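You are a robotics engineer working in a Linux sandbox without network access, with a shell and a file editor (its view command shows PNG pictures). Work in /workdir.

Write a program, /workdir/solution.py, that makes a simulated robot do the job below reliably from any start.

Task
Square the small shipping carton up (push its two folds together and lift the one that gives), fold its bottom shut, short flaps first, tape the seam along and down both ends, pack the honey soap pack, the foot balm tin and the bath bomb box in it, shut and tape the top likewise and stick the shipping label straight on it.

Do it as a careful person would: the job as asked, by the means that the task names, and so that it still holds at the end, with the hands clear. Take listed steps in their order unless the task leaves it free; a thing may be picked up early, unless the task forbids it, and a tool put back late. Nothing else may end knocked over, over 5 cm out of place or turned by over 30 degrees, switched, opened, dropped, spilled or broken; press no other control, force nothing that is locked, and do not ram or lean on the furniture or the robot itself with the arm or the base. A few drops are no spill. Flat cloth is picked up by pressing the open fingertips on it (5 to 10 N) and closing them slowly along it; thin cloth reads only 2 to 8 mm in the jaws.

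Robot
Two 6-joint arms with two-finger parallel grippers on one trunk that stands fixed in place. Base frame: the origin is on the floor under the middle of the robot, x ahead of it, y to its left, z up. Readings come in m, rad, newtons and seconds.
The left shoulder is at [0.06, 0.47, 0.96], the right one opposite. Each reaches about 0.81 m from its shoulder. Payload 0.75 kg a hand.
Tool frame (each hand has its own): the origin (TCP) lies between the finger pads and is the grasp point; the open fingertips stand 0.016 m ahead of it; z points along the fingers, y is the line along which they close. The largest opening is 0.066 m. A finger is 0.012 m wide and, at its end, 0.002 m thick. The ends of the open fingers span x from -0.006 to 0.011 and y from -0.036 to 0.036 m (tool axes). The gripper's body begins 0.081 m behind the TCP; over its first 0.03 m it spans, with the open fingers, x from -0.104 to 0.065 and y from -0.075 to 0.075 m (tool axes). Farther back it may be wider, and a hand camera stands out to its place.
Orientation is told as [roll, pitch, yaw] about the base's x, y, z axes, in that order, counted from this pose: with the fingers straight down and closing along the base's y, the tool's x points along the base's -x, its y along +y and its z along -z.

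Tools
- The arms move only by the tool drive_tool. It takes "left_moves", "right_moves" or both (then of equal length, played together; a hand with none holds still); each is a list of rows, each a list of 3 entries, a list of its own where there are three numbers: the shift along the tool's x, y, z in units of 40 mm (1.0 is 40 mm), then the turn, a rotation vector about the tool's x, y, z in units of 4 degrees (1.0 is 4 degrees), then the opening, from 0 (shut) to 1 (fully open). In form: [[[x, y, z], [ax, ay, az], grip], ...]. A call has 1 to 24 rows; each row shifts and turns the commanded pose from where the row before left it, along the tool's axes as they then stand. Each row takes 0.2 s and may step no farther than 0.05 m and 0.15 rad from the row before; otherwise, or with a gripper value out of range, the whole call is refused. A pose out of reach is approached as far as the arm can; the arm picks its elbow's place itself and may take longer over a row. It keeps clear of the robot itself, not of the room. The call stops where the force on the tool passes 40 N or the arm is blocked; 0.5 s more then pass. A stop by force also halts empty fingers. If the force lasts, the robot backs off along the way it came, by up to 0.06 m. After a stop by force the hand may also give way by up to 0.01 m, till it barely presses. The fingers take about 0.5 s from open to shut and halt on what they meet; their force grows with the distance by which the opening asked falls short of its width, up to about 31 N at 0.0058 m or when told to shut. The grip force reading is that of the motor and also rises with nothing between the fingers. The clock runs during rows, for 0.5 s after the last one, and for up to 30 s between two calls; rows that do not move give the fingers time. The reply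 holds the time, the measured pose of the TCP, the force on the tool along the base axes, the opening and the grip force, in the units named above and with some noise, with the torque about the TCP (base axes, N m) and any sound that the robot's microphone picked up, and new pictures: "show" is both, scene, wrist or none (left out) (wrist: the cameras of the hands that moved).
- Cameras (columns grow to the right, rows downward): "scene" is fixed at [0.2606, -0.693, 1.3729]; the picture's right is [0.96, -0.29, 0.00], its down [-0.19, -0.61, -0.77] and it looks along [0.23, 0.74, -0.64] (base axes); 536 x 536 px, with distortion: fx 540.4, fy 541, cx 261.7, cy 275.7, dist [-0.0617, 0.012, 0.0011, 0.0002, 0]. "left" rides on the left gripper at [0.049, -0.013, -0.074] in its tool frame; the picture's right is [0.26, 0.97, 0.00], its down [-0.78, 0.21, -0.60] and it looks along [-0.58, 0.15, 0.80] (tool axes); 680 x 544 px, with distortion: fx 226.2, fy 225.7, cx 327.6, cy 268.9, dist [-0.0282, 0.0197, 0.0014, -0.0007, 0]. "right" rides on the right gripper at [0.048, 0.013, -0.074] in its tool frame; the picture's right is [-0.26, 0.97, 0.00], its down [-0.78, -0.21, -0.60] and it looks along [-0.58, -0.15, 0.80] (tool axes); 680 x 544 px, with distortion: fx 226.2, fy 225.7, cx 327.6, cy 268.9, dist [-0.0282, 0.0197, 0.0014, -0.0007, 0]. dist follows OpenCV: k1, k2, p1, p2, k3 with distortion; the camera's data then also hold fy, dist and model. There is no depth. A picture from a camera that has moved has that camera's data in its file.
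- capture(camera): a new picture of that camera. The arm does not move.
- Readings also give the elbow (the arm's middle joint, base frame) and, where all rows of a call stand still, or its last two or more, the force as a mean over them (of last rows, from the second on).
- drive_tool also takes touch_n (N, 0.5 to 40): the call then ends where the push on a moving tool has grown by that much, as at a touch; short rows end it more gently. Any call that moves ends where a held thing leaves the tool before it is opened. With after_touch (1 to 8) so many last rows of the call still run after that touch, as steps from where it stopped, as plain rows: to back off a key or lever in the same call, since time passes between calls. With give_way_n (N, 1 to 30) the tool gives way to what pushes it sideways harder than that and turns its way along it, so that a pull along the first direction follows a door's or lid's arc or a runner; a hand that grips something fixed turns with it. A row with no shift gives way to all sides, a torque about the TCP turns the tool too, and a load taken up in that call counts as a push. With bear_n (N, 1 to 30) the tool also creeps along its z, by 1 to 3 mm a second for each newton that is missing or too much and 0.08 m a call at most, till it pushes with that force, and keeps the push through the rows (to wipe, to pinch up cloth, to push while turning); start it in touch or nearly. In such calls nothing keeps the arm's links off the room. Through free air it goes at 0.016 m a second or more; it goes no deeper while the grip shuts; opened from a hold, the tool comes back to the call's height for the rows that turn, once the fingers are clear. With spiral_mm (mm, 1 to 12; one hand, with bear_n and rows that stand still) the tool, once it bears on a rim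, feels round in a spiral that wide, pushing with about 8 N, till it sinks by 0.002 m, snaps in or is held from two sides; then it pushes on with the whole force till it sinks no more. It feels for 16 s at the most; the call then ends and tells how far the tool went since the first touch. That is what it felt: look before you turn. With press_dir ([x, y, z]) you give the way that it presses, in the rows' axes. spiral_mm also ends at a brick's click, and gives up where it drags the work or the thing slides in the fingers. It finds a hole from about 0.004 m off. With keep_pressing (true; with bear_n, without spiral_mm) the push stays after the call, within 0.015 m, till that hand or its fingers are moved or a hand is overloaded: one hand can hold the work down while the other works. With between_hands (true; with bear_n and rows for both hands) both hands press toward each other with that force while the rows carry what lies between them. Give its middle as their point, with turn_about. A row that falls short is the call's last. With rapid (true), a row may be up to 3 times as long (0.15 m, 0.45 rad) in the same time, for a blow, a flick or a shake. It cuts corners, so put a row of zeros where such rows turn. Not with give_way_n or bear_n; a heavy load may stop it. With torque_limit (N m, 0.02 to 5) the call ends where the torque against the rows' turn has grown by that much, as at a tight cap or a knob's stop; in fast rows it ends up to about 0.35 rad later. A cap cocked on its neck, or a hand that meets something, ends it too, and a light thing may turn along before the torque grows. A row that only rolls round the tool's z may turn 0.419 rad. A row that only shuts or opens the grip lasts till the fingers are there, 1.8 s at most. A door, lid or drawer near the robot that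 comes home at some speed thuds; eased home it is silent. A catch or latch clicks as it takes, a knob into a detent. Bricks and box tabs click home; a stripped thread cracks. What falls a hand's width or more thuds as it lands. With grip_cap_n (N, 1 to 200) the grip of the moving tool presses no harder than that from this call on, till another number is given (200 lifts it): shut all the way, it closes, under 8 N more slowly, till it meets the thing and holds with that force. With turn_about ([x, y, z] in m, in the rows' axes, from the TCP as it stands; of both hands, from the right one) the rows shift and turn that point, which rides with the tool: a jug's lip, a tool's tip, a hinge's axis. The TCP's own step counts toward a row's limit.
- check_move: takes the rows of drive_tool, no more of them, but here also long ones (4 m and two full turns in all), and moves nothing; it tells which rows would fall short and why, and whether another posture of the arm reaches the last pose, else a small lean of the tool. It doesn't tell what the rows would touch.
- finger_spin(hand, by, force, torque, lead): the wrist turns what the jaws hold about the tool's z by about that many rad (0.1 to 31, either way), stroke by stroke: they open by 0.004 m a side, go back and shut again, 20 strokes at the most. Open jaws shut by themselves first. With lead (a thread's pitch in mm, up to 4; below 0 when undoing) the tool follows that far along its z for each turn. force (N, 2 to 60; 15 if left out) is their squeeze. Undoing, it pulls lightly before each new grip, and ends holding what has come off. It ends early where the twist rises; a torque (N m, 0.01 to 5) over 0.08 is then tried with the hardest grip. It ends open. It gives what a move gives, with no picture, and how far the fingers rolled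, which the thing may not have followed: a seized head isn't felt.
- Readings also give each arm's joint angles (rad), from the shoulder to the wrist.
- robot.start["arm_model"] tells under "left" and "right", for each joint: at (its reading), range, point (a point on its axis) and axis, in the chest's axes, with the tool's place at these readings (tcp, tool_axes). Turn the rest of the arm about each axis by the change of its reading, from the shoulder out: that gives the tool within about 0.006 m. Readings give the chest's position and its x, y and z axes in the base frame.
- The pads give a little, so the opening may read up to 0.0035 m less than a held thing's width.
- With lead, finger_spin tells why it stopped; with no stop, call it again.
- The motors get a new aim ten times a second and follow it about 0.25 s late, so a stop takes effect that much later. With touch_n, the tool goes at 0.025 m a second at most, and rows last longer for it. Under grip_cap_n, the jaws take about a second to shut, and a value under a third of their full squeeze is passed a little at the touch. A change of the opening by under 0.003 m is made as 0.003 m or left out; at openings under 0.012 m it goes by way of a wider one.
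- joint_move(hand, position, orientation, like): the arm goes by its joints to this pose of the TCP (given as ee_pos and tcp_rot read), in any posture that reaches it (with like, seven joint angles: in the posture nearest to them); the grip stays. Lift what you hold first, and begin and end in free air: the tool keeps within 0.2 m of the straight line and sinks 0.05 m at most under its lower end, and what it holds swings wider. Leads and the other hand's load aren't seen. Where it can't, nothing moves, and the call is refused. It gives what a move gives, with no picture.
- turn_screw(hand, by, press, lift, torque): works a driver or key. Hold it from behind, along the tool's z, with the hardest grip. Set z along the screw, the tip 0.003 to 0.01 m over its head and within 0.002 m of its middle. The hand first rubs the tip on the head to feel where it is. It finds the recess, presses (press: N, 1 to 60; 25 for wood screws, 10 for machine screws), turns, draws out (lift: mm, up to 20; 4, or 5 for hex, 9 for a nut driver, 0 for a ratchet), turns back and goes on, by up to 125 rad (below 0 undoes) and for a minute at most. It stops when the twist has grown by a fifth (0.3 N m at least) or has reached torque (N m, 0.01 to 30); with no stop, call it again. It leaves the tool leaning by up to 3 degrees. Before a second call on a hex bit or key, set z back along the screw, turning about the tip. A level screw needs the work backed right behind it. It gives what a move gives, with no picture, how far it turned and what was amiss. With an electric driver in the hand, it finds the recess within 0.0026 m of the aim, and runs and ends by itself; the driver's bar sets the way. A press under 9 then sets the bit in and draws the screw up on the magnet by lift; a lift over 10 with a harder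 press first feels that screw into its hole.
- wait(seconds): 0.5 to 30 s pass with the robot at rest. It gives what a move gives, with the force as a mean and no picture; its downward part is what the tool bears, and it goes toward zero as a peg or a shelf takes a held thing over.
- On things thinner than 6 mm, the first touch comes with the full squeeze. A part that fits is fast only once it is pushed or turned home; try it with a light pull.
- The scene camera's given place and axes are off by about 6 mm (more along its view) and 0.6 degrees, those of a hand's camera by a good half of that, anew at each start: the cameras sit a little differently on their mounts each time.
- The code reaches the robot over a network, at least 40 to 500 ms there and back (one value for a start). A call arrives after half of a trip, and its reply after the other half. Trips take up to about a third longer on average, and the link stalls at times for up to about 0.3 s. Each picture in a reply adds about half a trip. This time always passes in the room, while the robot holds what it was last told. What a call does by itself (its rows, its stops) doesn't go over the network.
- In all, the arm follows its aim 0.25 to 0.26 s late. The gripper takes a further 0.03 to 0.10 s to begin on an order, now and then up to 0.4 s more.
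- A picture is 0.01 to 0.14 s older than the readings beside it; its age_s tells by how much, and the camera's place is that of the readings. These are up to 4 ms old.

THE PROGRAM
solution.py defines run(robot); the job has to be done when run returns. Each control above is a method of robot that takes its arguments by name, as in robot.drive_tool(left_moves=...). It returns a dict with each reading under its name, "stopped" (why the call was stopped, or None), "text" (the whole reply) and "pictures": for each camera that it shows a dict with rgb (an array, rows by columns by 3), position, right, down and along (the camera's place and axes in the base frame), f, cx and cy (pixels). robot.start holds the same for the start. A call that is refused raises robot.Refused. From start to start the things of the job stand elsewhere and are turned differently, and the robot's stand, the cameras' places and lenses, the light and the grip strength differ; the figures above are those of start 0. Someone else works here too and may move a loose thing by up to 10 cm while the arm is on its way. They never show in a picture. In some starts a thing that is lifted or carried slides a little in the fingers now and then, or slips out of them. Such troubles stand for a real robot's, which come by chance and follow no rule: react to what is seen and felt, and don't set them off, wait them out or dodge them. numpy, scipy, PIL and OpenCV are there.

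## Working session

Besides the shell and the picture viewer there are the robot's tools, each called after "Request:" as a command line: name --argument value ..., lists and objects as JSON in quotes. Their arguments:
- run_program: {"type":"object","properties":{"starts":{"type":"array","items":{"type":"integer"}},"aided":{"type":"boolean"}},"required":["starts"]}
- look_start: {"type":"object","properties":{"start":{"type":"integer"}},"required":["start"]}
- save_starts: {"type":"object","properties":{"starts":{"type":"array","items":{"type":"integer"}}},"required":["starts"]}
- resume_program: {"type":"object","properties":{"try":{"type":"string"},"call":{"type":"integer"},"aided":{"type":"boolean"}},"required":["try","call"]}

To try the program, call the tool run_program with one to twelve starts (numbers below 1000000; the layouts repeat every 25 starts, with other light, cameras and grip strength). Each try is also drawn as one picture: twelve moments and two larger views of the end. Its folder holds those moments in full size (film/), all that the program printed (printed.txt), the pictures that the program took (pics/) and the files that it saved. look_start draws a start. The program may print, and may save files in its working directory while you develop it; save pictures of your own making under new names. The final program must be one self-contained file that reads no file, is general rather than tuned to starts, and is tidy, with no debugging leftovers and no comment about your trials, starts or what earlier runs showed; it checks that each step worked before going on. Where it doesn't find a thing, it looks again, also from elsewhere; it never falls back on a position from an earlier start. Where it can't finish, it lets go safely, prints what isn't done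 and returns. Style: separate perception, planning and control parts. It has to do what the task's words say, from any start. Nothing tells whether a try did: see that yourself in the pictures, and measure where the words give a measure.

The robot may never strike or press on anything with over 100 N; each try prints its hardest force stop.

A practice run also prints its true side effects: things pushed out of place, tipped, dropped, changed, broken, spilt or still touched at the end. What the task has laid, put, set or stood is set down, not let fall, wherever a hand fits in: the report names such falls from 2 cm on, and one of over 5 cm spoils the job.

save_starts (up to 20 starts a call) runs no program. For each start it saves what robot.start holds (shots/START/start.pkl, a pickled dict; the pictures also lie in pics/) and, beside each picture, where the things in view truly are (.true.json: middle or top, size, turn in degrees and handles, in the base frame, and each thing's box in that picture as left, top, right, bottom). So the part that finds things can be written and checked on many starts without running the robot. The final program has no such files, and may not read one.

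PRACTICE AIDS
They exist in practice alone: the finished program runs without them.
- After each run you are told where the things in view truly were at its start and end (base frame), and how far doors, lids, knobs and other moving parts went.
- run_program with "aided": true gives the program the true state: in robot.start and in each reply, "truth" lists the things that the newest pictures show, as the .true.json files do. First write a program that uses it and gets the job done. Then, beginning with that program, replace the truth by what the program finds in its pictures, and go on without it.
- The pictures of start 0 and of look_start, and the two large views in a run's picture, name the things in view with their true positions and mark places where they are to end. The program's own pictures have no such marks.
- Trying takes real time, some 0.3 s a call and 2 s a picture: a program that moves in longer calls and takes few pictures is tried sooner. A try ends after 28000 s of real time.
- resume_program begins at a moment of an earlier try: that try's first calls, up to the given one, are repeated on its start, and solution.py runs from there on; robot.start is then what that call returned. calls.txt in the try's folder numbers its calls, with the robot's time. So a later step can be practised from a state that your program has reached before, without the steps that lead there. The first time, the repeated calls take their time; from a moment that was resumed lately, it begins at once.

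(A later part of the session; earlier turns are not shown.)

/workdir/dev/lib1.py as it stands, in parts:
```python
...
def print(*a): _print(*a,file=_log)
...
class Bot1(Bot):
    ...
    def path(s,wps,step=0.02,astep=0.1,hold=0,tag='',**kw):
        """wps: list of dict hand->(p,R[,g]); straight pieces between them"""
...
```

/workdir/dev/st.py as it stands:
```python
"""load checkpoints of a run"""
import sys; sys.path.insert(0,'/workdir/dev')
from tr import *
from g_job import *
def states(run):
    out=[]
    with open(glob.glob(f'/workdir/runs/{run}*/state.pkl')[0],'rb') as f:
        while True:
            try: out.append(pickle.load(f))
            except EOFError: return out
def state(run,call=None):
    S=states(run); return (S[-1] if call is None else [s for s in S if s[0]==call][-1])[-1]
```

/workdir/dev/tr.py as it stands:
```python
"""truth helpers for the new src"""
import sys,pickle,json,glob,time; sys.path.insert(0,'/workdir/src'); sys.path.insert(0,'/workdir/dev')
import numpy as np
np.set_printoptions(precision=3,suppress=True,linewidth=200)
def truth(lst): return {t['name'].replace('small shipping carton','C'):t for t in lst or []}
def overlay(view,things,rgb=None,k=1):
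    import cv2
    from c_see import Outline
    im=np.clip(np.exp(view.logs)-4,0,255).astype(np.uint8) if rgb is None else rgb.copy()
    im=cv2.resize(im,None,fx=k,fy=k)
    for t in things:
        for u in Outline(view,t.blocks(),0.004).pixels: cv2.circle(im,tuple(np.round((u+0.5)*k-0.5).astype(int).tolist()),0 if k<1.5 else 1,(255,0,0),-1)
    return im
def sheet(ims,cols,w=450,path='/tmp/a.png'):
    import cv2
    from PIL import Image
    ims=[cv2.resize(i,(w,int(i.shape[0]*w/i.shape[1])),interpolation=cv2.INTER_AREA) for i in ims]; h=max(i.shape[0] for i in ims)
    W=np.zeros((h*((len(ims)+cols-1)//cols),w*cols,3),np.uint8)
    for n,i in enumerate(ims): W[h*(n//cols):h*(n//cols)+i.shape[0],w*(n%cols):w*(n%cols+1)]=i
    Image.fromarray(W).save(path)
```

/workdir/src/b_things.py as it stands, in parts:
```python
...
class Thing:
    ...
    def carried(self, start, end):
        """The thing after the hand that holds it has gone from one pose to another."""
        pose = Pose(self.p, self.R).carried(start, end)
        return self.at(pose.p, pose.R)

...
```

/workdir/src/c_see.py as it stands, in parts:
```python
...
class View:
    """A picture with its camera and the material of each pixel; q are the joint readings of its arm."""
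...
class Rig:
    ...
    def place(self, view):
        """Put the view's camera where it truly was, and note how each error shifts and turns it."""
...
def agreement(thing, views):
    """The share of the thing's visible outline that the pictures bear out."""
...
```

Request:
run_program --starts '[2,20]' --aided true

```text
start 2: the program ran to its end; ended at 804 s after 531 calls; force stops 0; side effects: gift carton back bottom is still touched; gift gun is still touched; picture: runs/064_start2/film.png
truly, at the start (base frame, m): small shipping carton middle [0.445, -0.145, 0.742], turned -90.0 degrees; honey soap pack middle [0.461, 0.181, 0.754], turned 15.0 degrees; small shipping carton inside top [0.4, -0.145, 0.818], turned -90.0 degrees; foot balm tin middle [0.426, 0.086, 0.756], turned -16.0 degrees; bath bomb box middle [0.329, 0.103, 0.761], turned 121.0 degrees; shipping label middle [0.585, 0.125, 0.815], turned -90.0 degrees; small shipping carton left bottom flap middle [0.36, -0.11, 0.748], turned to 0.0 degrees (shut 90.0, open 0.0); small shipping carton front bottom flap middle [0.356, -0.145, 0.742], turned to 0.0 degrees (shut 90.0, open 0.0); small shipping carton back bottom flap middle [0.356, -0.295, 0.751], turned to 0.0 degrees (shut 90.0, open 0.0); small shipping carton left wall middle [0.445, -0.11, 0.748], turned to 2.0 degrees (shut 90.0, open 0.0); small shipping carton back wall middle [0.445, -0.295, 0.751], turned to 178.0 degrees (shut 90.0, open 0.0); label feeder middle [0.611, 0.125, 0.777], turned -90.0 degrees; small shipping carton left top flap middle [0.53, -0.11, 0.748], turned to 0.0 degrees (shut 90.0, open 0.0); small shipping carton front top flap middle [0.534, -0.145, 0.742], turned to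 0.0 degrees (shut 90.0, open 0.0); small shipping carton back top flap middle [0.534, -0.295, 0.751], turned to 0.0 degrees (shut 90.0, open 0.0)
truly, at the end (base frame, m): small shipping carton middle [0.391, -0.137, 0.866], turned -40.0 degrees; honey soap pack middle [0.494, 0.426, 0.754], turned -5.0 degrees; small shipping carton inside top [0.44, -0.078, 0.911], turned -40.0 degrees; foot balm tin middle [0.597, 0.424, 0.756], turned -20.0 degrees; bath bomb box middle [0.447, 0.348, 0.761], turned 164.0 degrees; shipping label middle [0.585, 0.125, 0.815], turned -90.0 degrees; small shipping carton back bottom flap middle [0.47, -0.053, 0.917], turned to 90.5 degrees (shut 90.0, open 0.0); small shipping carton back wall middle [0.494, -0.024, 0.866], turned to 92.6 degrees (shut 90.0, open 0.0); blue tape gun middle [0.283, 0.048, 0.995], turned -43.0 degrees; small shipping carton right bottom flap middle [0.5, -0.127, 0.909], turned to 96.8 degrees (shut 90.0, open 0.0); small shipping carton left bottom flap middle [0.385, -0.034, 0.911], turned to 93.8 degrees (shut 90.0, open 0.0); small shipping carton front bottom flap middle [0.415, -0.108, 0.917], turned to 90.3 degrees (shut 90.0, open 0.0); small shipping carton right wall middle [0.528, -0.152, 0.866], turned to 87.4 degrees (shut 90.0, open 0.0); small shipping carton left wall middle [0.357, -0.009, 0.866], turned to 87.4 degrees (shut 90.0, open 0.0); small shipping carton left top flap middle [0.357, -0.009, 0.781], turned to 0.0 degrees (shut 90.0, open 0.0); small shipping carton front top flap middle [0.391, -0.137, 0.778], turned to 1.2 degrees (shut 90.0, open 0.0)
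truly, parts that move: small shipping carton left bottom flap turns from 90 (shut) to 0 (open) degrees: 0 at the start, 0 to 160 on the way, 93.8 at the end; small shipping carton front bottom flap turns from 90 (shut) to 0 (open) degrees: 0 at the start, -13.4 to 90.4 on the way, 90.3 at the end; small shipping carton back bottom flap turns from 90 (shut) to 0 (open) degrees: 0 at the start, -4.9 to 90.6 on the way, 90.5 at the end; small shipping carton left wall turns from 90 (shut) to 0 (open) degrees: 2 at the start, 2 to 134.9 on the way, 87.4 at the end; small shipping carton back wall turns from 90 (shut) to 0 (open) degrees: 178 at the start, 45.1 to 178 on the way, 92.6 at the end; small shipping carton left top flap turns from 90 (shut) to 0 (open) degrees: 0 at the start, 0 to 0 on the way, 0 at the end; small shipping carton front top flap turns from 90 (shut) to 0 (open) degrees: 0 at the start, -13.8 to 1.9 on the way, 1.2 at the end; small shipping carton back top flap turns from 90 (shut) to 0 (open) degrees: 0 at the start, -0.7 to 15.5 on the way, 2.9 at the end
crash at tape the seam of the bottom

start 20: the program ran to its end; ended at 448 s after 305 calls; force stops 0; side effects: none; picture: runs/064_start20/film.png
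truly, at the start (base frame, m): small shipping carton middle [0.484, -0.137, 0.742], turned -91.0 degrees; honey soap pack middle [0.511, 0.233, 0.754], turned -38.0 degrees; small shipping carton inside top [0.439, -0.136, 0.818], turned -91.0 degrees; foot balm tin middle [0.496, 0.086, 0.756], turned 97.0 degrees; bath bomb box middle [0.411, 0.114, 0.761], turned -94.0 degrees; shipping label middle [0.638, 0.168, 0.815], turned -94.0 degrees; small shipping carton left bottom flap middle [0.4, -0.101, 0.748], turned to 0.0 degrees (shut 90.0, open 0.0); small shipping carton front bottom flap middle [0.395, -0.136, 0.742], turned to 0.0 degrees (shut 90.0, open 0.0); small shipping carton left wall middle [0.485, -0.102, 0.748], turned to 2.0 degrees (shut 90.0, open 0.0); small shipping carton back bottom flap middle [0.392, -0.285, 0.751], turned to 0.0 degrees (shut 90.0, open 0.0); small shipping carton back wall middle [0.481, -0.287, 0.751], turned to 178.0 degrees (shut 90.0, open 0.0); small shipping carton left top flap middle [0.569, -0.104, 0.748], turned to 0.0 degrees (shut 90.0, open 0.0); small shipping carton front top flap middle [0.573, -0.139, 0.742], turned to 0.0 degrees (shut 90.0, open 0.0); small shipping carton back top flap middle [0.57, -0.289, 0.751], turned to 0.0 degrees (shut 90.0, open 0.0); short divider middle [0.525, 0.92, 0.762], turned -90.0 degrees; bamboo wall panel middle [0.525, 1.0, 0.773], turned -90.0 degrees
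truly, at the end (base frame, m): small shipping carton middle [0.404, -0.011, 0.866], turned -56.0 degrees; honey soap pack middle [0.484, 0.426, 0.754], turned -5.0 degrees; small shipping carton inside top [0.467, 0.032, 0.911], turned -56.0 degrees; foot balm tin middle [0.489, 0.324, 0.756], turned 106.0 degrees; bath bomb box middle [0.584, 0.426, 0.761], turned -95.0 degrees; shipping label middle [0.638, 0.168, 0.815], turned -94.0 degrees; small shipping carton front bottom flap middle [0.403, -0.011, 0.955], turned to -1.1 degrees (shut 90.0, open 0.0); small shipping carton left bottom flap middle [0.426, 0.096, 0.91], turned to 94.6 degrees (shut 90.0, open 0.0); small shipping carton right bottom flap middle [0.528, -0.057, 0.951], turned to 1.4 degrees (shut 90.0, open 0.0); small shipping carton back bottom flap middle [0.528, 0.08, 0.955], turned to -1.2 degrees (shut 90.0, open 0.0); small shipping carton left wall middle [0.403, 0.127, 0.866], turned to 92.2 degrees (shut 90.0, open 0.0); small shipping carton right wall middle [0.528, -0.058, 0.866], turned to 92.2 degrees (shut 90.0, open 0.0); small shipping carton back wall middle [0.528, 0.08, 0.866], turned to 87.8 degrees (shut 90.0, open 0.0); small shipping carton left top flap middle [0.403, 0.127, 0.782], turned to 0.0 degrees (shut 90.0, open 0.0); small shipping carton front top flap middle [0.403, -0.011, 0.778], turned to -0.8 degrees (shut 90.0, open 0.0); small shipping carton right top flap middle [0.528, -0.058, 0.782], turned to -0.0 degrees (shut 90.0, open 0.0)
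truly, parts that move: small shipping carton left bottom flap turns from 90 (shut) to 0 (open) degrees: 0 at the start, -2.1 to 159.9 on the way, 94.6 at the end; small shipping carton front bottom flap turns from 90 (shut) to 0 (open) degrees: 0 at the start, -1.1 to 1.3 on the way, -1.1 at the end; small shipping carton left wall turns from 90 (shut) to 0 (open) degrees: 2 at the start, 2 to 135 on the way, 92.2 at the end; small shipping carton back bottom flap turns from 90 (shut) to 0 (open) degrees: 0 at the start, -4.6 to 0 on the way, -1.2 at the end; small shipping carton back wall turns from 90 (shut) to 0 (open) degrees: 178 at the start, 45 to 178 on the way, 87.8 at the end; small shipping carton left top flap turns from 90 (shut) to 0 (open) degrees: 0 at the start, 0 to 0 on the way, 0 at the end; small shipping carton front top flap turns from 90 (shut) to 0 (open) degrees: 0 at the start, -1.2 to 0.2 on the way, -0.8 at the end; small shipping carton back top flap turns from 90 (shut) to 0 (open) degrees: 0 at the start, 0 to 0.7 on the way, 0.3 at the end
gave up at fold the short flaps of the bottom
```

```bash
cd /workdir; cat /tmp/dry.txt | cut -c1-330; sed -n '/== 3/,$p' runs/064_start2/log.txt | cut -c1-230
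```

```text
1 OK cpu 18 sim 1159 S(41,-2,-65) P(40,3,-46) | ho(49,42) ba(59,42) fo(49,32) | drag(37,-23,-90) | lug(41,-2,-65) | | lug(43,-3,-35) | | clamp(43,-9,-36) clamp(43,-9,-106) | lug(43,-1,-42) two(43,-1,-42) lug(40,3,-46) ho(40,-1) fo(35,3) ba(40,7) | | lug(40,-1,-33) | | clamp(40,-10,-30) | |
0 OK cpu 25 sim 1099 S(47,-1,-46) P(43,5,-63) | ba(49,42) ho(44,35) fo(39,45) | drag(45,-14,-102) | lug(47,-1,-46) | | lug(48,-8,-40) | | clamp(48,-8,-109) | lug(47,-9,-30) two(47,-9,-30) lug(43,5,-63) ho(46,4) fo(38,7) ba(44,9) | | lug(46,-1,-34) | | | |
2 OK cpu 15 sim 1145 S(42,-2,-45) P(38,2,-60) | ho(49,42) ba(59,42) fo(49,32) | drag(39,-23,-100) | lug(42,-2,-45) | | lug(43,-3,-34) | | clamp(43,-3,-104) | lug(39,2,-42) two(39,2,-42) ho(35,3) fo(39,-2) lug(38,2,-60) ba(42,1) | | lug(41,-1,-33) | | clamp(41,-6,-30) | |
3 FAIL stick the label on: the carton cannot be brought into reach bring:245<label:211 carton(41,3,-28) cpu 18 sim 1018 S(41,-2,-65) P(41,4,-45) | ho(49,42) fo(59,42) ba(49,32) | drag(48,-16,-80) | lug(41,-2,-65) | | lug(43,-3,-35) | | clamp(43,-3,-104) | lug(42,-2,-42) two(42,-2,-42) lug(41,4,-45) ho(36,5) fo(40,0) ba(45,5) | |
5 OK cpu 16 sim 1170 S(39,-2,-50) P(37,1,-45) | fo(49,32) ba(59,32) ho(37,5) ho(39,30) | drag(36,-26,-90) | lug(39,-2,-50) | | lug(39,-3,-33) | | clamp(39,-3,-103) | lug(38,-2,-44) two(38,-2,-44) lug(37,1,-45) ho(32,2) fo(41,2) ba(36,-3) | | lug(38,-2,-33) | | clamp(36,-7,-32) | |
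4 OK cpu 31 sim 1241 S(43,-6,-84) P(40,8,-90) | ho(49,37) ba(39,37) fo(39,5) fo(59,37) | drag(45,-26,-87) | lug(44,-11,-117) | lug(43,-6,-83) | lug(49,-8,-41) | | clamp(49,-14,-36) clamp(49,-14,-106) | lug(46,-4,-20) two(46,-4,-20) lug(40,8,-90) ho(42,11) fo(36,5) ba(43,5) | lug(40,10,-85) | lug(47,-6,-34) | | clamp(47,-9,-30) |
6 FAIL square the carton up: the carton cannot be brought into reach bring:245<square_up:22 carton(42,-32,-65) cpu 21 sim 83 S(42,-2,-45) P(38,2,-60) | ho(49,22) ba(37,25) fo(37,-3) |
7 OK cpu 22 sim 1198 S(42,-2,-45) P(38,2,-60) | fo(49,35) ba(39,35) ho(59,35) | drag(37,-19,-92) | lug(42,-2,-45) | | lug(43,-3,-34) | | clamp(42,-6,-50) clamp(42,-6,-120) | lug(42,1,-44) two(42,1,-44) lug(38,2,-60) ho(34,3) fo(36,-2) ba(42,1) | | lug(40,-1,-33) | | clamp(40,-9,-30) | |
8 OK cpu 22 sim 1197 S(44,-2,-45) P(42,5,-60) | ho(49,27) ba(37,27) fo(37,5) fo(62,27) | drag(42,-25,-88) | lug(41,-10,-28) | lug(43,-7,-29) | | | clamp(43,-7,-99) | lug(40,-8,-26) two(40,-8,-26) lug(42,5,-60) ho(41,1) fo(37,6) ba(43,9) | | lug(42,-1,-33) | | clamp(41,-7,-30) | |
9 OK cpu 24 sim 1160 S(47,-2,-46) P(43,5,-63) | ho(49,40) ba(59,40) fo(39,40) | drag(40,-17,-90) | lug(47,-2,-46) | | lug(48,-8,-40) | | clamp(48,-8,-109) | lug(44,-6,-69) lug(46,-4,-28) two(46,-4,-28) lug(43,5,-63) ho(46,4) fo(38,7) ba(44,9) | | lug(46,-3,-34) | | clamp(46,-15,-17) | |
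11 OK cpu 18 sim 1113 S(39,-2,-50) P(37,1,-45) | ho(49,42) ba(59,42) fo(49,32) | drag(38,-23,-93) | lug(39,-2,-50) | | lug(40,-3,-33) | | clamp(40,-3,-103) | lug(39,5,-44) two(39,5,-44) ho(35,5) fo(43,5) ba(39,1) | | lug(37,-2,-34) | | clamp(38,-6,-30) | |
10 OK cpu 42 sim 1213 S(36,-6,-45) P(34,-2,-46) | ba(49,32) ho(59,32) fo(37,5) fo(39,32) | drag(32,-28,-102) |19s lug(36,-6,-45) | | lug(36,-6,-34) | | clamp(33,-9,-50) clamp(33,-9,-120) | lug(34,-8,-29) two(34,-8,-29) lug(34,-2,-46) ho(34,-6) fo(34,3) ba(29,-2) | | lug(37,-7,-39) | | clamp(38,-15,-30) | |
12 OK cpu 19 sim 1135 S(44,-2,-45) P(42,5,-60) | ba(49,42) ho(57,37) fo(47,32) | drag(40,-23,-92) | lug(44,-2,-45) | | lug(44,-3,-36) | | clamp(44,-3,-106) | lug(40,2,-40) two(40,2,-40) lug(42,5,-60) ho(45,4) fo(37,6) ba(43,9) | | lug(42,-1,-33) | | clamp(42,-6,-30) | |
14 FAIL turn the carton over: the work is out of reach make_way:126<ready:135<bring:241<turn_over:174 carton(41,-2,-33) cpu 22 sim 481 S(39,-2,-50) P(37,1,-45) | ho(49,35) ba(59,35) fo(37,5) | drag(32,-30,-100) | lug(39,-2,-50) | | lug(41,-2,-33) | |
13 OK cpu 45 sim 1100 S(42,-2,-45) P(38,2,-60) | ho(49,42) ba(39,42) fo(44,32) |22s drag(39,-23,-97) | lug(42,-2,-45) | | lug(42,-3,-33) | | clamp(42,-3,-103) | lug(40,-12,-42) two(40,-12,-42) lug(38,2,-60) ho(34,3) fo(36,-2) ba(42,1) | | lug(39,-1,-32) | | | |
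15 OK cpu 24 sim 1128 S(44,-2,-45) P(42,5,-60) | ho(49,27) ba(62,27) fo(37,27) | drag(39,-24,-97) | lug(44,-2,-45) | | lug(44,-3,-36) | | clamp(44,-3,-106) | lug(40,2,-40) two(40,2,-40) ho(41,-2) fo(36,2) ba(40,7) | | lug(42,-1,-33) | | clamp(42,-6,-30) | |
17 FAIL pack the goods: the work is out of reach make_way:126<ready:135<take:151<move_good:170<move_good:13<park:190<pack:204 carton(37,2,-45) cpu 16 sim 630 S(40,-2,-50) P(37,2,-45) | ho(49,40) ba(59,40) | drag(34,-19,-100) | lug(40,-2,-50) | | lug(40,-3,-33) | | clamp(40,-3,-103) | lug(36,1,-27) two(36,1,-27) lug(37,2,-45) ho(
16 OK cpu 27 sim 1128 S(41,-2,-65) P(41,4,-45) | ho(49,37) fo(39,37) ba(37,5) ba(49,27) | drag(36,-19,-94) | lug(41,-2,-65) | | lug(43,-3,-35) | | clamp(43,-3,-104) | lug(40,4,-27) two(40,4,-27) ho(36,3) fo(41,0) lug(41,4,-45) ba(45,5) | | lug(41,3,-28) | | | |
18 OK cpu 36 sim 1225 S(40,-5,-65) P(37,2,-75) | ho(49,30) ba(62,30) fo(37,30) | drag(42,-17,-62) drag(38,-4,-100) |16s lug(39,6,-130) | lug(39,7,-85) | lug(42,-11,-42) | | clamp(40,-15,-62) clamp(40,-15,-132) | lug(40,-11,-42) two(40,-11,-42) lug(37,2,-75) ho(35,-2) fo(33,4) ba(39,6) | | lug(40,-10,-44) | | clamp(41,-18,-30) | 
19 OK cpu 31 sim 1205 S(38,-2,-50) P(36,1,-46) | ho(49,40) fo(59,40) ba(39,40) | drag(36,-13,-82) drag(33,-3,-100) |16s lug(35,7,-70) | | lug(38,-4,-33) | | clamp(38,-9,-50) clamp(38,-9,-120) | lug(38,-1,-44) two(38,-1,-44) lug(36,1,-46) ho(31,1) fo(35,-3) ba(40,1) | | lug(38,-3,-34) | | clamp(38,-9,-30) | |
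20 OK cpu 18 sim 1145 S(47,-2,-65) P(45,7,-60) | ho(49,40) ba(59,40) fo(39,40) | drag(48,-21,-87) | lug(47,-6,-27) | lug(47,-2,-65) | lug(49,-8,-41) | | clamp(49,-8,-111) | lug(46,-8,-26) two(46,-8,-26) lug(45,7,-60) ho(48,6) fo(40,8) ba(46,12) | | lug(47,-1,-36) | | | |
21 OK cpu 21 sim 1158 S(46,-1,-86) P(49,11,-30) | ho(49,42) ba(59,42) fo(47,32) | drag(51,-17,-82) | lug(49,-2,-21) | lug(49,-1,-68) | lug(51,-7,-44) | | clamp(51,-7,-114) | lug(49,-8,-19) two(49,-8,-19) lug(49,11,-30) ho(50,7) fo(44,10) ba(48,15) | lug(46,5,-65) | lug(49,-3,-36) | | | |
23 FAIL square the carton up: the work is out of reach make_way:126<ready:135<bring:241<square_up:22 carton(29,-34,-90) cpu 20 sim 74 S(34,1,-35) P(33,2,-50) | fo(49,42) ho(57,37) ba(44,50) |
22 OK cpu 37 sim 1143 S(36,-5,-55) P(32,-1,-60) | ho(49,30) fo(62,30) ba(37,30) | drag(35,-23,-87) |20s lug(29,-13,-87) | | lug(35,-14,-44) | | clamp(35,-14,-114) | lug(38,-8,-42) two(38,-8,-42) lug(32,-1,-60) ho(28,0) fo(31,-5) ba(36,-2) | | lug(37,-9,-42) | | clamp(38,-18,-30) | |
24 OK cpu 16 sim 1117 S(47,-2,-65) P(45,7,-60) | fo(49,42) ho(57,37) ba(39,42) | drag(48,-17,-80) | lug(46,-2,-50) | | lug(49,-8,-41) | | clamp(49,-8,-111) | lug(46,-11,-26) two(46,-11,-26) lug(45,7,-60) ho(48,6) fo(40,8) ba(46,12) | | lug(47,-1,-36) | | | |
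== 3 stand it up #217 t321 cpu18
  confirm #227 t334 carton [394 -146 819] az-94.6 [81 1 1 0 2] err[-1 -1 1]~1 true fold 81.2 [1 0 -0 0] [0 0 -0 0] yaw -94.0 tilt 0 agree 0.82 0s
  ready for stand_up #229 right room 6 to [394 -96 866] -125
    lug:210 #230 R[278 -252 842] lag[-0 -1 1] a0.2 w35.8 F[-1 -1 0]
    lug:210 #231 R[278 -252 842] lag[-0 -1 2] a0.3 w2.6 F[-1 -1 0]
    lug:211 #233 R[342 -214 984] lag[-1 -0 -11] a1.1 w2.6 F[-1 -4 16]
    lug:213 #234 R[345 -215 981] lag[-4 1 -8] a1.8 w35.8 F[-1 -3 12]
    lug:214 #235 R[343 -216 1015] lag[-3 2 -1] a0.2 w36.5 F[-0 0 -1]
  locate #244 t362 carton [391 -92 866] az-120.5 [78 1 2 -0 0] err[-0 -1 0]~1 true fold 78.1 [1 -0 1 0] [1 ? -0 0] yaw -121.0 tilt 90 agree 0.81 0s
== 4 fold the short flaps of the bottom #244 t362 cpu19
  confirm #253 t372 carton [391 -92 866] az-120.5 [78 2 2 -0 0] err[-0 -1 0]~1 true fold 78.1 [1 -0 1 0] [1 ? -0 0] yaw -121.0 tilt 90 agree 0.75 0s
  ready for bring #256 left room 12 to [395 -75 866] -84
    lug:210 #257 L[447 3 972] lag[1 1 1] a0.2 w35.5 F[4 -4 2]
    lug:210 #258 L[448 4 973] lag[0 1 0] a0.1 w2.2 F[3 -3 -0]
    lug:211 #259 L[382 35 973] lag[1 1 -0] a0.3 w2.2 F[2 -4 -1]
    lug:213 #260 L[382 35 973] lag[1 1 -0] a0.3 w36.2 F[1 1 0]
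    lug:214 #261 L[382 35 1012] lag[0 1 1] a0.3 w36.2 F[-1 0 -1]
  locate #269 t394 carton [393 -76 866] az-84.3 [78 0 2 2 0] err[1 -1 -0]~1 true fold 78.7 [1 -0 1 -0] [1 -0 -0 0] yaw -85.0 tilt 90 agree 0.88 0s
  confirm #283 t411 carton [393 -76 866] az-84.6 [78 0 2 1 0] err[1 -1 -0]~1 true fold 78.7 [1 -0 1 -0] [? -0 -0 0] yaw -85.0 tilt 90 agree 0.73 0s
  ready for fold_short_flaps #289 right room 12 to [393 -76 866] -85
    lug:210 #290 R[404 -187 972] lag[-1 0 1] a0.5 w35.8 F[0 0 1] L[382 33 973] lag[1 1 -0] a0.4 w35.8 F[0 -1 1]
    lug:210 #291 R[406 -188 972] lag[-2 2 1] a0.5 w2.6 F[-0 -0 6] L[382 34 970] lag[1 1 2] a0.4 w2.2 F[-2 2 1]
    lug:211 #292 R[406 -188 972] lag[-3 2 1] a0.7 w2.6 F[2 2 0] L[381 33 972] lag[1 1 1] a0.5 w2.2 F[-2 4 -2]
    lug:213 #293 R[406 -189 972] lag[-2 3 1] a0.6 w36.5 F[0 1 -0] L[381 33 971] lag[1 1 2] a0.6 w36.2 F[1 -1 0]
    lug:214 #294 R[405 -188 1014] lag[-2 3 -1] a0.5 w36.5 F[1 0 -1] L[380 33 1009] lag[2 2 4] a0.6 w36.2 F[-0 3 -1]
  locate #304 t438 carton [392 -77 865] az-84.3 [91 0 1 5 1] err[-0 -0 -1]~1 true fold 90.4 [1 -0 2 0] [1 0 -0 0] yaw -84.0 tilt 90 agree 0.80 0s
  confirm #315 t462 carton [393 -79 865] az-84.3 [91 0 1 6 0] err[0 -2 -1]~1 true fold 90.4 [1 -0 2 0] [1 ? -0 0] yaw -84.0 tilt 90 agree 0.81 0s
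  ready for hook #320 left room 3 
    hook:89 #321 R[404 -184 973] lag[-1 -0 -1] a0.2 w35.8 F[-0 0 1]
    hook:89 #322 R[404 -185 970] lag[-0 1 2] a0.6 w2.6 F[0 0 1]
    hook:91 #324 L[416 -15 908] lag[1 15 -33] a5.1 w29.4 F[3 -6 11] R[408 -185 971] lag[-4 1 1] a1.0 w2.6 F[-1 6 4]
    hook:94 #326 L[374 46 1018] lag[0 1 -0] a0.7 w30.1 F[1 -2 1] R[406 -185 970] lag[-2 1 2] a0.6 w2.6 F[2 2 3]
    hook:95 #327 R[405 -187 969] lag[-2 3 3] a0.7 w36.5 F[1 1 1]
    hook:96 #328 R[404 -181 1011] lag[-0 1 1] a0.2 w36.5 F[1 1 -1]
  locate #337 t502 carton [402 -76 865] az-86.8 [91 -3 2 3 88] err[2 -0 -1]~1 true fold 92.4 [-1 -1 1 94] [1 -1 -0 0] yaw -87.0 tilt 90 agree 0.72 1s
  confirm #349 t516 carton [402 -75 865] az-87.3 [91 -3 2 3 88] err[2 1 -1]~2 true fold 92.4 [-1 -1 1 94] [? -1 -0 0] yaw -87.0 tilt 90 agree 0.77 0s
  ready for hook #355 right room 12 
    hook:89 #356 L[473 -10 977] lag[1 0 -2] a0.2 w35.8 F[3 -3 0]
    hook:89 #357 L[472 -10 974] lag[2 0 1] a0.3 w2.6 F[3 -4 2]
    hook:91 #359 R[437 -145 881] lag[-2 -4 -6] a1.0 w29.1 F[-2 4 5] L[480 -3 976] lag[-6 -7 -1] a0.8 w2.6 F[1 -4 -0]
    hook:94 #361 R[402 -199 1016] lag[0 -1 2] a0.3 w30.1 F[2 1 0] L[477 -6 977] lag[-2 -4 -2] a0.4 w2.6 F[0 -0 -0]
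    hook:95 #362 L[477 -6 977] lag[-2 -4 -2] a0.4 w36.5 F[-1 1 -1]
    hook:96 #363 L[477 -7 1013] lag[-4 -3 2] a0.3 w36.5 F[-5 4 -1]
  locate #372 t556 carton [407 -72 865] az-86.6 [91 -3 2 73 88] err[0 -0 -1]~1 true fold 91.2 [-2 1 96 94] [1 0 -0 0] yaw -86.0 tilt 90 agree 0.86 0s
  confirm #384 t569 carton [407 -72 865] az-86.5 [91 -3 2 73 88] err[0 -0 -1]~1 true fold 91.2 [-2 1 96 94] [1 0 -0 0] yaw -86.0 tilt 90 agree 0.87 0s
  ready for hook #388 right room 12 
    hook:89 #389 L[478 -7 973] lag[-0 1 1] a0.3 w35.8 F[4 -3 0]
    hook:89 #390 L[476 -6 973] lag[1 1 1] a0.3 w2.6 F[-2 1 -0]
    hook:91 #391 R[444 -142 882] lag[-3 -3 -6] a1.1 w29.1 F[-0 5 5] L[477 -5 975] lag[0 -1 -0] a0.2 w2.6 F[-2 -4 -3]
    hook:94 #393 R[422 -125 985] lag[0 -2 0] a0.2 w30.1 F[1 2 -0] L[476 -6 975] lag[2 0 -1] a0.3 w2.6 F[-1 2 -2]
    hook:95 #394 L[476 -6 975] lag[1 0 -0] a0.3 w36.5 F[2 -0 -0]
    hook:96 #395 L[476 -5 1015] lag[0 -1 -1] a0.1 w36.5 F[-4 4 0]
  locate #404 t601 carton [406 -71 864] az-86.8 [91 -3 3 88 88] err[0 -1 -2]~1 true fold 91.5 [-2 1 97 94] [0 0 -0 0] yaw -86.0 tilt 90 agree 0.88 0s
== 5 fold the long flaps of the bottom #404 t601 cpu36
  confirm #411 t609 carton [406 -70 864] az-86.6 [91 -3 3 88 88] err[0 -0 -2]~1 true fold 91.5 [-2 1 97 94] [0 ? -0 0] yaw -86.0 tilt 90 agree 0.85 0s
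  ready for bring #414 right room 12 to [435 -90 864] -41
    lug:210 #415 R[326 -78 976] lag[2 1 -1] a0.6 w35.8 F[0 0 1]
    lug:210 #416 R[326 -78 974] lag[2 1 1] a0.5 w2.6 F[-0 1 5]
    lug:211 #417 R[384 -151 977] lag[-0 0 -1] a0.4 w2.6 F[2 1 -0]
    lug:213 #418 R[384 -151 976] lag[0 -0 -1] a0.5 w36.5 F[1 1 0]
    lug:214 #419 R[383 -151 1017] lag[-0 -1 -2] a0.5 w36.5 F[0 -0 -1]
  locate #428 t633 carton [440 -91 864] az-41.9 [90 -3 2 88 88] err[-2 1 -2]~2 true fold 87.5 [-2 1 97 94] [0 0 ? 0] yaw -41.0 tilt 90 agree 0.85 0s
  confirm #441 t649 carton [441 -91 864] az-41.5 [90 -3 2 88 88] err[-1 1 -2]~3 true fold 87.5 [-2 1 97 94] [0 0 -0 ?] yaw -41.0 tilt 90 agree 0.89 0s
  ready for fold_long_flaps #447 left room 12 
    fold_long_flaps:106 #448 L[466 -17 973] lag[2 2 2] a0.7 w35.8 F[2 -1 0]
    fold_long_flaps:106 #449 L[467 -16 971] lag[1 1 3] a0.6 w2.6 F[-0 1 4]
    fold_long_flaps:107 #450 R[392 -111 950] lag[-10 -8 -38] a5.1 w65.3 F[-7 -7 26] L[479 -3 969] lag[-11 -12 5] a1.6 w2.6 F[1 4 3]
    press [0 0 27] #455 R[382 -120 934] lag[1 2 4] a0.9 w65.9 F[-0 -0 7]
    fold_long_flaps:109 #456 L[468 -13 969] lag[-0 -3 5] a0.7 w36.5 F[-1 1 -0]
    fold_long_flaps:110 #457 L[467 -14 1012] lag[-0 -2 2] a0.7 w36.5 F[-1 -0 -1]
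    fold_long_flaps:113 #464 L[460 -24 926] lag[-6 1 -15] a2.0 w65.9 F[1 -1 8] R[381 -122 928] lag[2 3 10] a1.3 w65.9 F[-2 -0 6]
    press [0 0 0] #465 L[457 -22 912] lag[-3 -1 -1] a1.0 w65.9 F[-1 -0 11]
    fold_long_flaps:117 #467 R[373 -130 959] lag[-1 -1 1] a0.4 w65.9 F[2 1 0] L[468 -6 962] lag[-0 -2 -0] a0.4 w65.9 F[-2 2 -1]
    fold_long_flaps:119 #468 R[364 -160 978] lag[-0 -1 2] a0.3 w65.9 F[2 2 -0] L[478 24 983] lag[-3 -2 -2] a0.4 w65.9 F[4 -3 -0]
  locate #476 t708 carton [443 -85 864] az-39.0 [89 42 52 88 88] err[-1 -0 -2]~1 true fold 87.4 [44 52 97 94] [-0 3 -0 0] yaw -39.0 tilt 90 agree 0.92 0s
== 6 tape the seam of the bottom #476 t708 cpu39
  confirm #484 t716 carton [443 -85 864] az-38.9 [89 42 52 88 88] err[-1 0 -2]~1 true fold 87.4 [44 52 97 94] [-0 3 -0 0] yaw -39.0 tilt 90 agree 0.86 0s
  ready for tape #485 left room 12 
    tape:150 #486 L[386 -41 945] lag[-0 3 -14] a1.5 w30.7 F[-0 1 8]
    press [0 0 4] #488 L[386 -39 934] lag[-1 1 1] a0.5 w30.7 F[0 -1 14]
  locate #493 t728 carton [446 -82 865] az-39.8 [88 90 89 90 90] err[-0 -1 -2]~1 true fold 87.4 [90 90 97 94] [-0 3 ? 0] yaw -40.0 tilt 90 agree 0.89 0s
  confirm #501 t737 tape gun [478 -555 769] 5 err[0 -2 -0] yaw 5.0 tilt 0 agree 0.66 0s
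  ready for fetch_gun #504 right room 12 
    fetch_gun:126 #505 R[427 -575 761] lag[-1 -2 1] a0.1 w46.1 F[0 0 1]
    fetch_gun:127 #506 R[427 -575 761] lag[-0 -2 1] a0.1 w21.8 F[0 -1 5]
    fetch_gun:130 #507 R[424 -575 839] lag[2 -2 2] a0.4 w21.8 F[0 0 -5]
    fetch_gun:132 #508 R[427 -576 1024] lag[-0 -1 -2] a0.5 w21.8 F[0 -1 -5]
  gun_in_view #516 t761 tape gun [591 -240 1024] -164 err[5 3 -8] yaw -157.0 tilt 80 agree 0.41 0s
    tape:161 #518 R[516 -138 1125] lag[-2 1 6] a0.7 w21.8 F[2 0 2]
      heard rip #519
    tape:163 #519 L[367 -21 1011] lag[-0 -1 -2] a0.3 w65.6 F[1 -2 0]
    tape:165 #525 L[492 -25 917] lag[-1 -1 -3] a0.4 w44.8 F[0 -0 1]
    press [0 0 -0] #528 L[492 -25 914] lag[-2 -1 -0] a0.3 w45.8 F[1 -1 11]
      heard rip, rip, rip, rip #529
      heard rip #530
Traceback (most recent call last):
  File "/workdir/dev/devjob.py", line 110, in go
    step(); break
    ~~~~^^
  File "/workdir/src/g_job.py", line 167, in tape
    self.control.follow(step=0.007, right=along + near, left=bracing(self.arm["left"].pose, along + near))
    ~~~~~~~~~~~~~~~~~~~^^^^^^^^^^^^^^^^^^^^^^^^^^^^^^^^^^^^^^^^^^^^^^^^^^^^^^^^^^^^^^^^^^^^^^^^^^^^^^^^^^^
  File "/workdir/dev/devjob.py", line 52, in follow
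    super().follow(step,angle,hold,**ways); f=sys._getframe(1)
    ~~~~~~~~~~~~~~^^^^^^^^^^^^^^^^^^^^^^^^
  File "/workdir/src/e_ctl.py", line 140, in follow
    self.take(self.robot.drive_tool(**part), ways)
              ~~~~~~~~~~~~~~~~~~~~~^^^^^^^^
  File "/workdir/dev/devjob.py", line 18, in call
    if s.time-s.start['time']>LIMIT: raise RuntimeError('dev time limit')
                                     ^^^^^^^^^^^^^^^^^^^^^^^^^^^^^^^^^^^^
RuntimeError: dev time limit
```

```bash
cd /workdir && sed -n '/== 4/,$p' runs/064_start20/log.txt | cut -c1-230
```

```text
== 4 fold the short flaps of the bottom #247 t367 cpu21
  confirm #259 t380 carton [473 34 866] az-55.5 [83 1 3 0 2] err[9 -1 0]~0 true fold 82.7 [1 0 -0 1] [? 0 -0 0] yaw -56.0 tilt 90 agree 0.68 0s
  ready for fold_short_flaps #261 right room 12 to [473 34 866] -55
    lug:210 #262 R[535 -56 973] lag[1 -2 0] a0.3 w36.0 F[-0 0 1] L[411 124 976] lag[0 0 -3] a0.3 w36.0 F[2 -2 2]
    lug:210 #263 R[538 -59 971] lag[-1 1 2] a0.1 w2.5 F[0 0 4] L[411 125 975] lag[-0 -0 -2] a0.4 w2.5 F[2 -2 2]
    lug:211 #264 R[537 -59 973] lag[-0 1 0] a0.3 w2.5 F[4 4 0] L[409 125 975] lag[2 -0 -2] a0.3 w2.2 F[-0 1 0]
    lug:213 #265 R[536 -58 974] lag[1 0 -1] a0.4 w36.5 F[1 2 -2] L[410 124 975] lag[2 0 -2] a0.4 w36.2 F[0 -1 0]
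    lug:214 #266 R[536 -58 1014] lag[0 1 -1] a0.3 w36.5 F[0 1 -1] L[411 123 1012] lag[1 1 1] a0.2 w36.2 F[-3 3 -0]
  locate #274 t398 carton [472 34 866] az-54.5 [92 2 3 2 0] err[9 -1 -0]~1 true fold 91.2 [1 0 1 1] [0 ? -0 0] yaw -55.0 tilt 90 agree 0.86 0s
  confirm #286 t411 carton [473 32 866] az-54.5 [91 1 3 2 0] err[10 -2 -0]~1 true fold 91.2 [1 0 1 1] [? 0 -0 0] yaw -55.0 tilt 90 agree 0.84 0s
  ready for hook #289 left room 8 
    hook:89 #290 R[536 -56 973] lag[1 -1 -0] a0.2 w36.0 F[-1 0 1]
    hook:89 #291 R[536 -56 971] lag[1 -1 2] a0.2 w2.5 F[-1 0 3]
    hook:91 #293 L[456 111 880] lag[-1 2 -4] a0.9 w29.5 F[0 -1 4] R[540 -58 971] lag[-3 1 2] a0.9 w2.5 F[-1 5 5]
    hook:94 #295 L[393 131 1017] lag[1 1 1] a0.3 w30.0 F[-0 -1 -2] R[538 -58 971] lag[-1 1 2] a0.7 w2.5 F[0 0 3]
    hook:95 #296 R[538 -58 970] lag[-1 1 3] a0.6 w36.5 F[0 1 0]
    hook:96 #297 R[537 -57 1014] lag[-0 2 -1] a0.3 w36.5 F[-0 0 -1]
  locate #305 t446 carton [474 34 865] az-56.1 [93 -1 1 4 43] err[8 -1 -1]~1 true fold 92.2 [-1 -1 1 95] [-1 ? -0 0] yaw -56.0 tilt 90 agree 0.85 0s
!! FAILED the carton cannot be brought into reach bring:245 < fold_short_flaps:77 #305
== end #305 t446 cpu34
```

View /workdir/runs/064_start2/film.png

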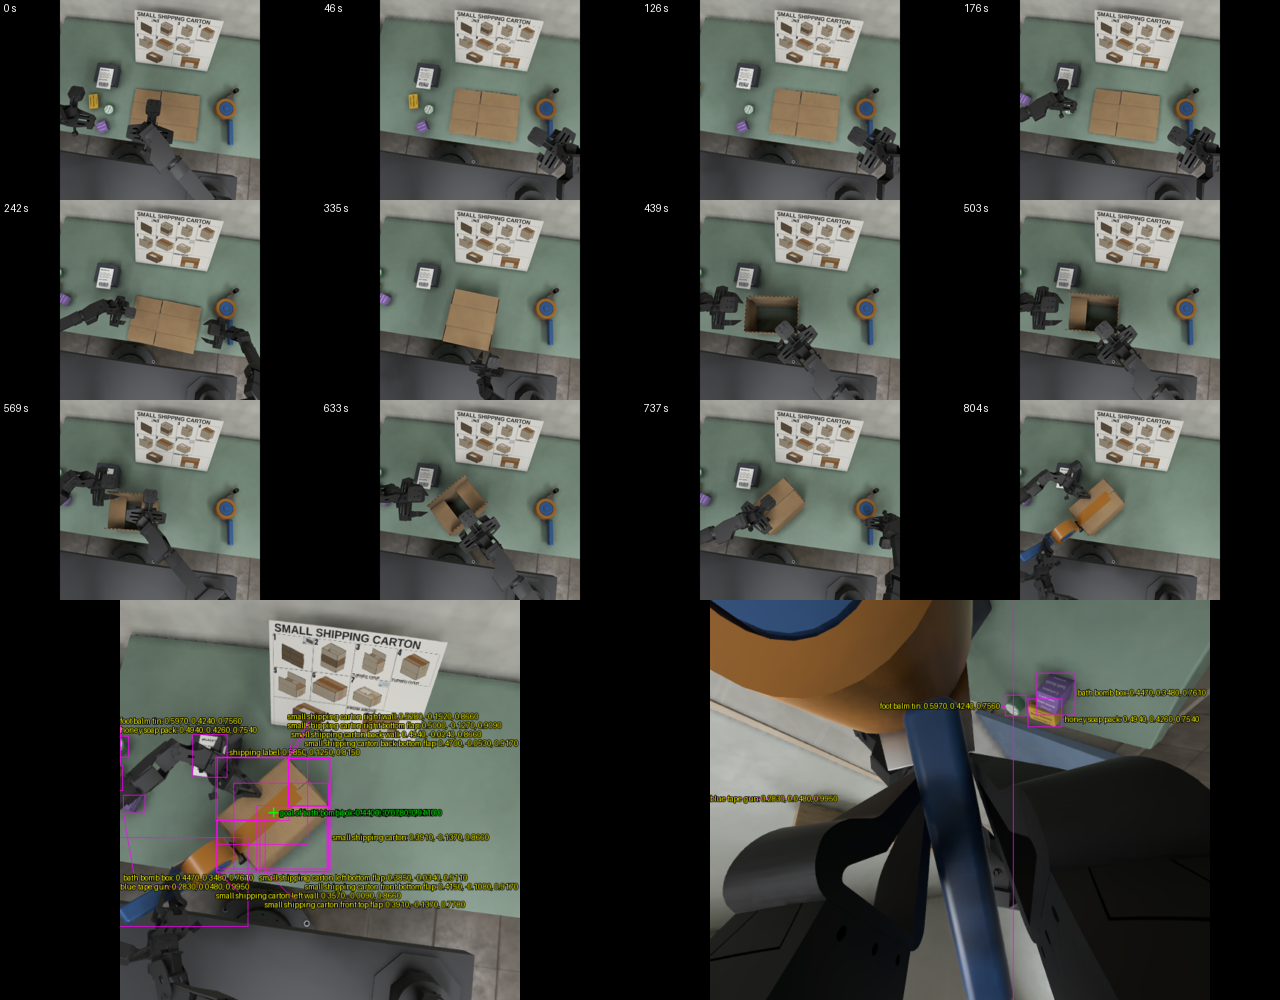

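```bash
cd /workdir && sed -n '515,532p' runs/064_start2/calls.txt | cut -c1-200; ls runs/064_start20/pics | tail -8; ls runs/064_start2/pics | tail -12; ls runs/064_start2/film
```

```text
515 761.3 s capture
516 761.8 s capture
517 767.6 s drive_tool
518 772.0 s drive_tool
519 774.1 s drive_tool
520 776.2 s joint_move
521 777.3 s joint_move
522 778.4 s drive_tool
523 779.6 s drive_tool
524 780.7 s drive_tool
525 782.7 s drive_tool
526 784.3 s drive_tool
527 785.4 s drive_tool
528 786.5 s drive_tool
529 792.3 s drive_tool
530 797.9 s drive_tool
531 803.4 s drive_tool
317_right.json
317_right.png
335_scene.json
335_scene.png
336_left.json
336_left.png
337_right.json
337_right.png
531_right.json
531_right.png
537_scene.json
537_scene.png
538_left.json
538_left.png
539_right.json
539_right.png
553_scene.json
553_scene.png
554_right.json
554_right.png
00_0s.png
01_46s.png
02_126s.png
03_176s.png
04_242s.png
05_335s.png
06_439s.png
07_503s.png
08_569s.png
09_633s.png
10_737s.png
11_804s.png
```

```bash
cd /workdir && python3 - <<'EOF'
import sys; sys.path.insert(0,'dev')
from tr import *
from PIL import Image
import numpy as np
L=lambda p:np.array(Image.open(p).convert('RGB'))
a=L('runs/064_start2/film/11_804s.png'); print(a.shape)
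h,w=a.shape[:2]
ims=[a[int(h*.3):int(h*.85),:int(w*.6)],L('runs/064_start2/pics/553_scene.png'),L('runs/064_start2/pics/554_right.png'),L('runs/064_start20/pics/335_scene.png'),L('runs/064_start20/pics/336_left.png'),L('runs/064_start20/pics/337_right.png')]
sheet(ims,3,520)
EOF
```

```text
(400, 640, 3)
```

View /tmp/a.png

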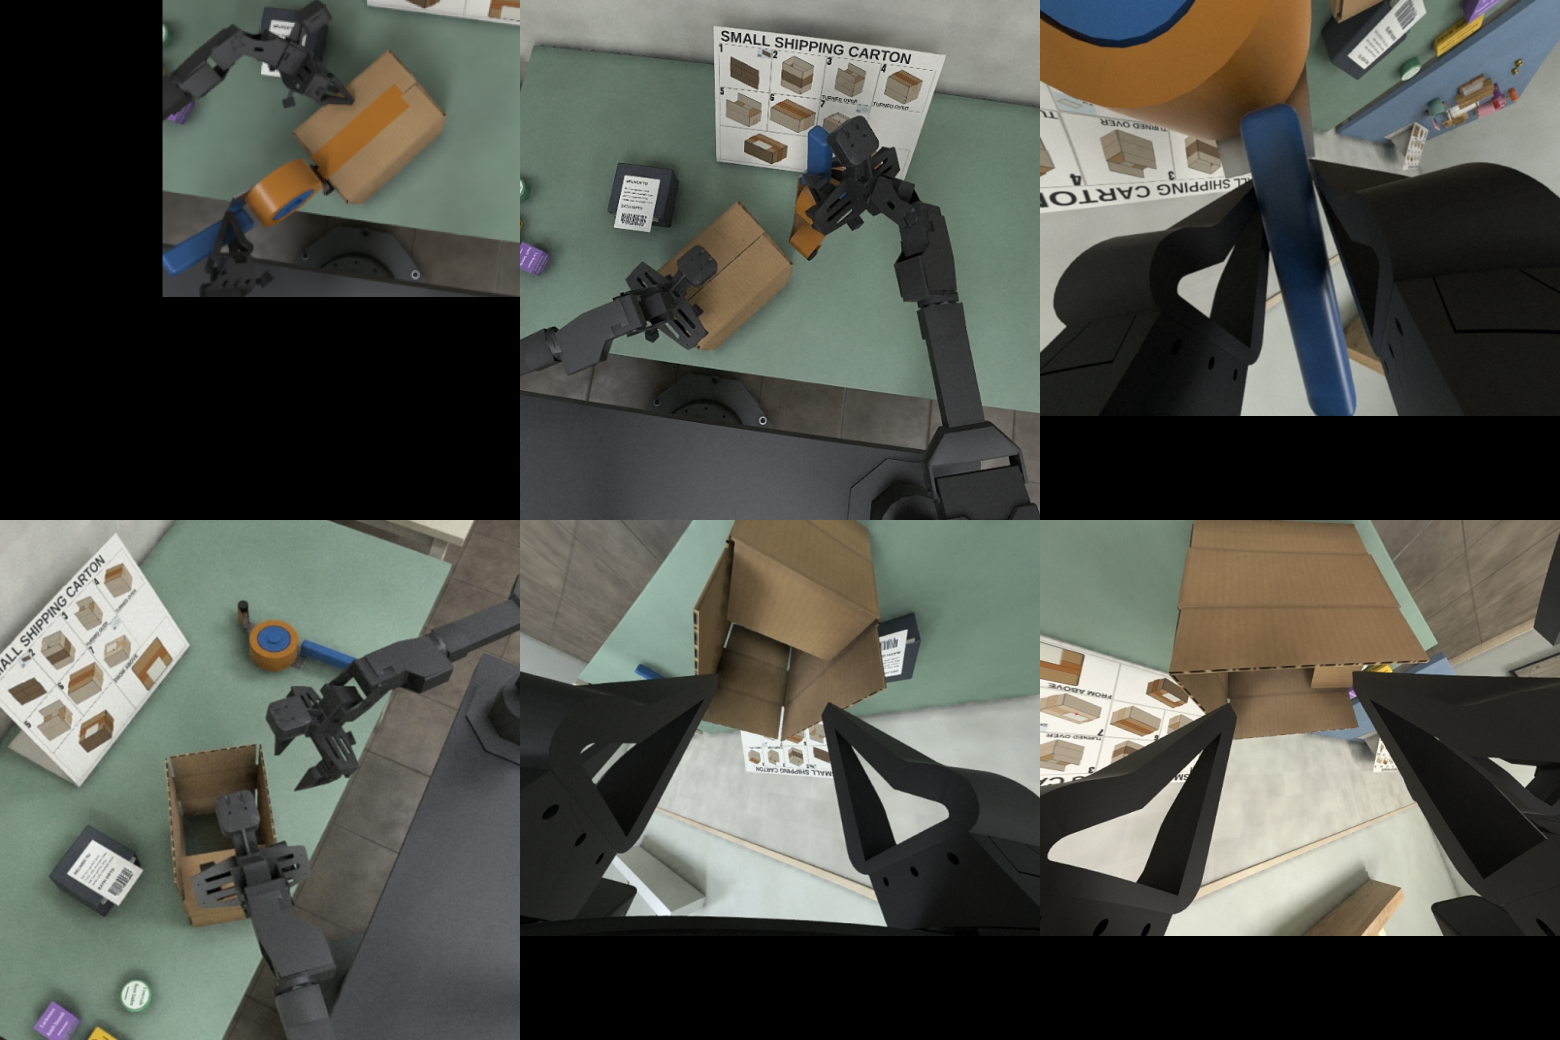

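```bash
cd /workdir && cat > dev/lk.py <<'EOF'
"""looks of a run: load(run) -> list of dict(name,call,args,views(),truth,result)"""
import sys; sys.path.insert(0,'/workdir/dev')
from st import *
from PIL import Image
import os,re
def load(run):
    d=glob.glob(f'/workdir/runs/{run}*/')[0]; out=[]
    with open(d+'looks.pkl','rb') as f:
        while True:
            try: name,n,args,vs,errors,T,r=pickle.load(f)
            except EOFError: break
            out.append(dict(name=name,call=n,args=args,vs=vs,errors=errors,truth=T,result=r,dir=d))
    order=sorted({v[2] for o in out for v in o['vs']})
    files=sorted(glob.glob(d+'pics/*.png'),key=lambda p:int(os.path.basename(p).split('_')[0]))
    caps=[int(l.split()[0]) for l in open(d+'calls.txt') if l.split()[-1]=='capture']
    files=files[-len(caps):] if len(files)>=len(caps) else files
    m=dict(zip(caps[-len(files):],files))
    for o in out: o['files']=[m.get(v[2]) for v in o['vs']]
    return out
def views(o):
    rig=Rig(); rig.errors=o['errors']; V=[]
    for (cam,q,call,hue),f in zip(o['vs'],o['files']):
        assert cam in f,(cam,f)
        j=json.load(open(f[:-4]+'.json')); j=j.get('camera',j) if isinstance(j.get('camera'),dict) else j
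        j['rgb']=np.array(Image.open(f).convert('RGB')); v=rig.place(View(cam,j,q,hue)); v.rgb=j['rgb']; V.append(v)
    return V
def at(L,call): return [o for o in L if o['call']==call][-1]
EOF
cat > /tmp/g1.py <<'EOF'
import sys; sys.path.insert(0,'/workdir/dev')
from lk import *
L=load('064_start2/'); o=at(L,516); V=views(o); gun,hand=o['args']
t=o['truth']['blue tape gun']; print({k:v for k,v in t.items()})
g0=gun.carried(ORIGIN,hand); g1=o['result'].carried(ORIGIN,hand)
for g in (g0,g1): print(g.p,g.p+g.R@[-.1415,.0505,0],g.R.T.round(2).tolist(),agreement(g,V))
print('true centre in hand',(np.array(t['centre'])-hand.p)@hand.R, 'hand',hand.p,hand.R.T.round(2).tolist())
ims=[overlay(v,[g],v.rgb,2) for g in (g0,g1) for v in V]
ims[0]=ims[0][200:600,450:900]; ims[2]=ims[2][200:600,450:900]
sheet(ims,2,700)
EOF
python3 /tmp/g1.py
```

```text
Traceback (most recent call last):
  File "/tmp/g1.py", line 3, in <module>
    L=load('064_start2/'); o=at(L,516); V=views(o); gun,hand=o['args']
  File "/workdir/dev/lk.py", line 8, in load
    with open(d+'looks.pkl','rb') as f:
         ~~~~^^^^^^^^^^^^^^^^^^^^
FileNotFoundError: [Errno 2] No such file or directory: '/workdir/runs/064_start2/film/looks.pkl'
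```

```bash
cd /workdir && sed -i "s/load('064_start2\/')/load('064_start2')/" /tmp/g1.py && sed -i "s|d=glob.glob(f'/workdir/runs/{run}\*/')\[0\]|d=sorted(glob.glob(f'/workdir/runs/{run}*'))[0]+'/'|" dev/lk.py && sed -i "s|glob.glob(f'/workdir/runs/{run}\*/state.pkl')\[0\]|sorted(glob.glob(f'/workdir/runs/{run}*'))[0]+'/state.pkl'|" dev/st.py && python3 /tmp/g1.py
```

```text
{'name': 'blue tape gun', 'centre': [0.586, -0.243, 1.032], 'size': [0.307, 0.125, 0.058], 'yaw': -157.0, 'tilt': 80, 'foot_top_z': [0.87, 1.193], 'handles': [[0.59, -0.225, 1.125]]}
[ 0.542 -0.199  0.887] [ 0.59  -0.24   1.023] [[-0.06, 0.06, -1.0], [0.76, -0.64, -0.09], [-0.64, -0.76, -0.01]] 0.21348314606741572
[ 0.532 -0.214  0.888] [ 0.591 -0.24   1.024] [[-0.14, -0.04, -0.99], [0.77, -0.63, -0.09], [-0.62, -0.78, 0.12]] 0.4148936170212766
true centre in hand [ 0.05  -0.016  0.021] hand [ 0.586 -0.225  1.086] [[-0.45, -0.43, -0.78], [-0.76, 0.64, 0.09], [0.46, 0.63, -0.62]]
```

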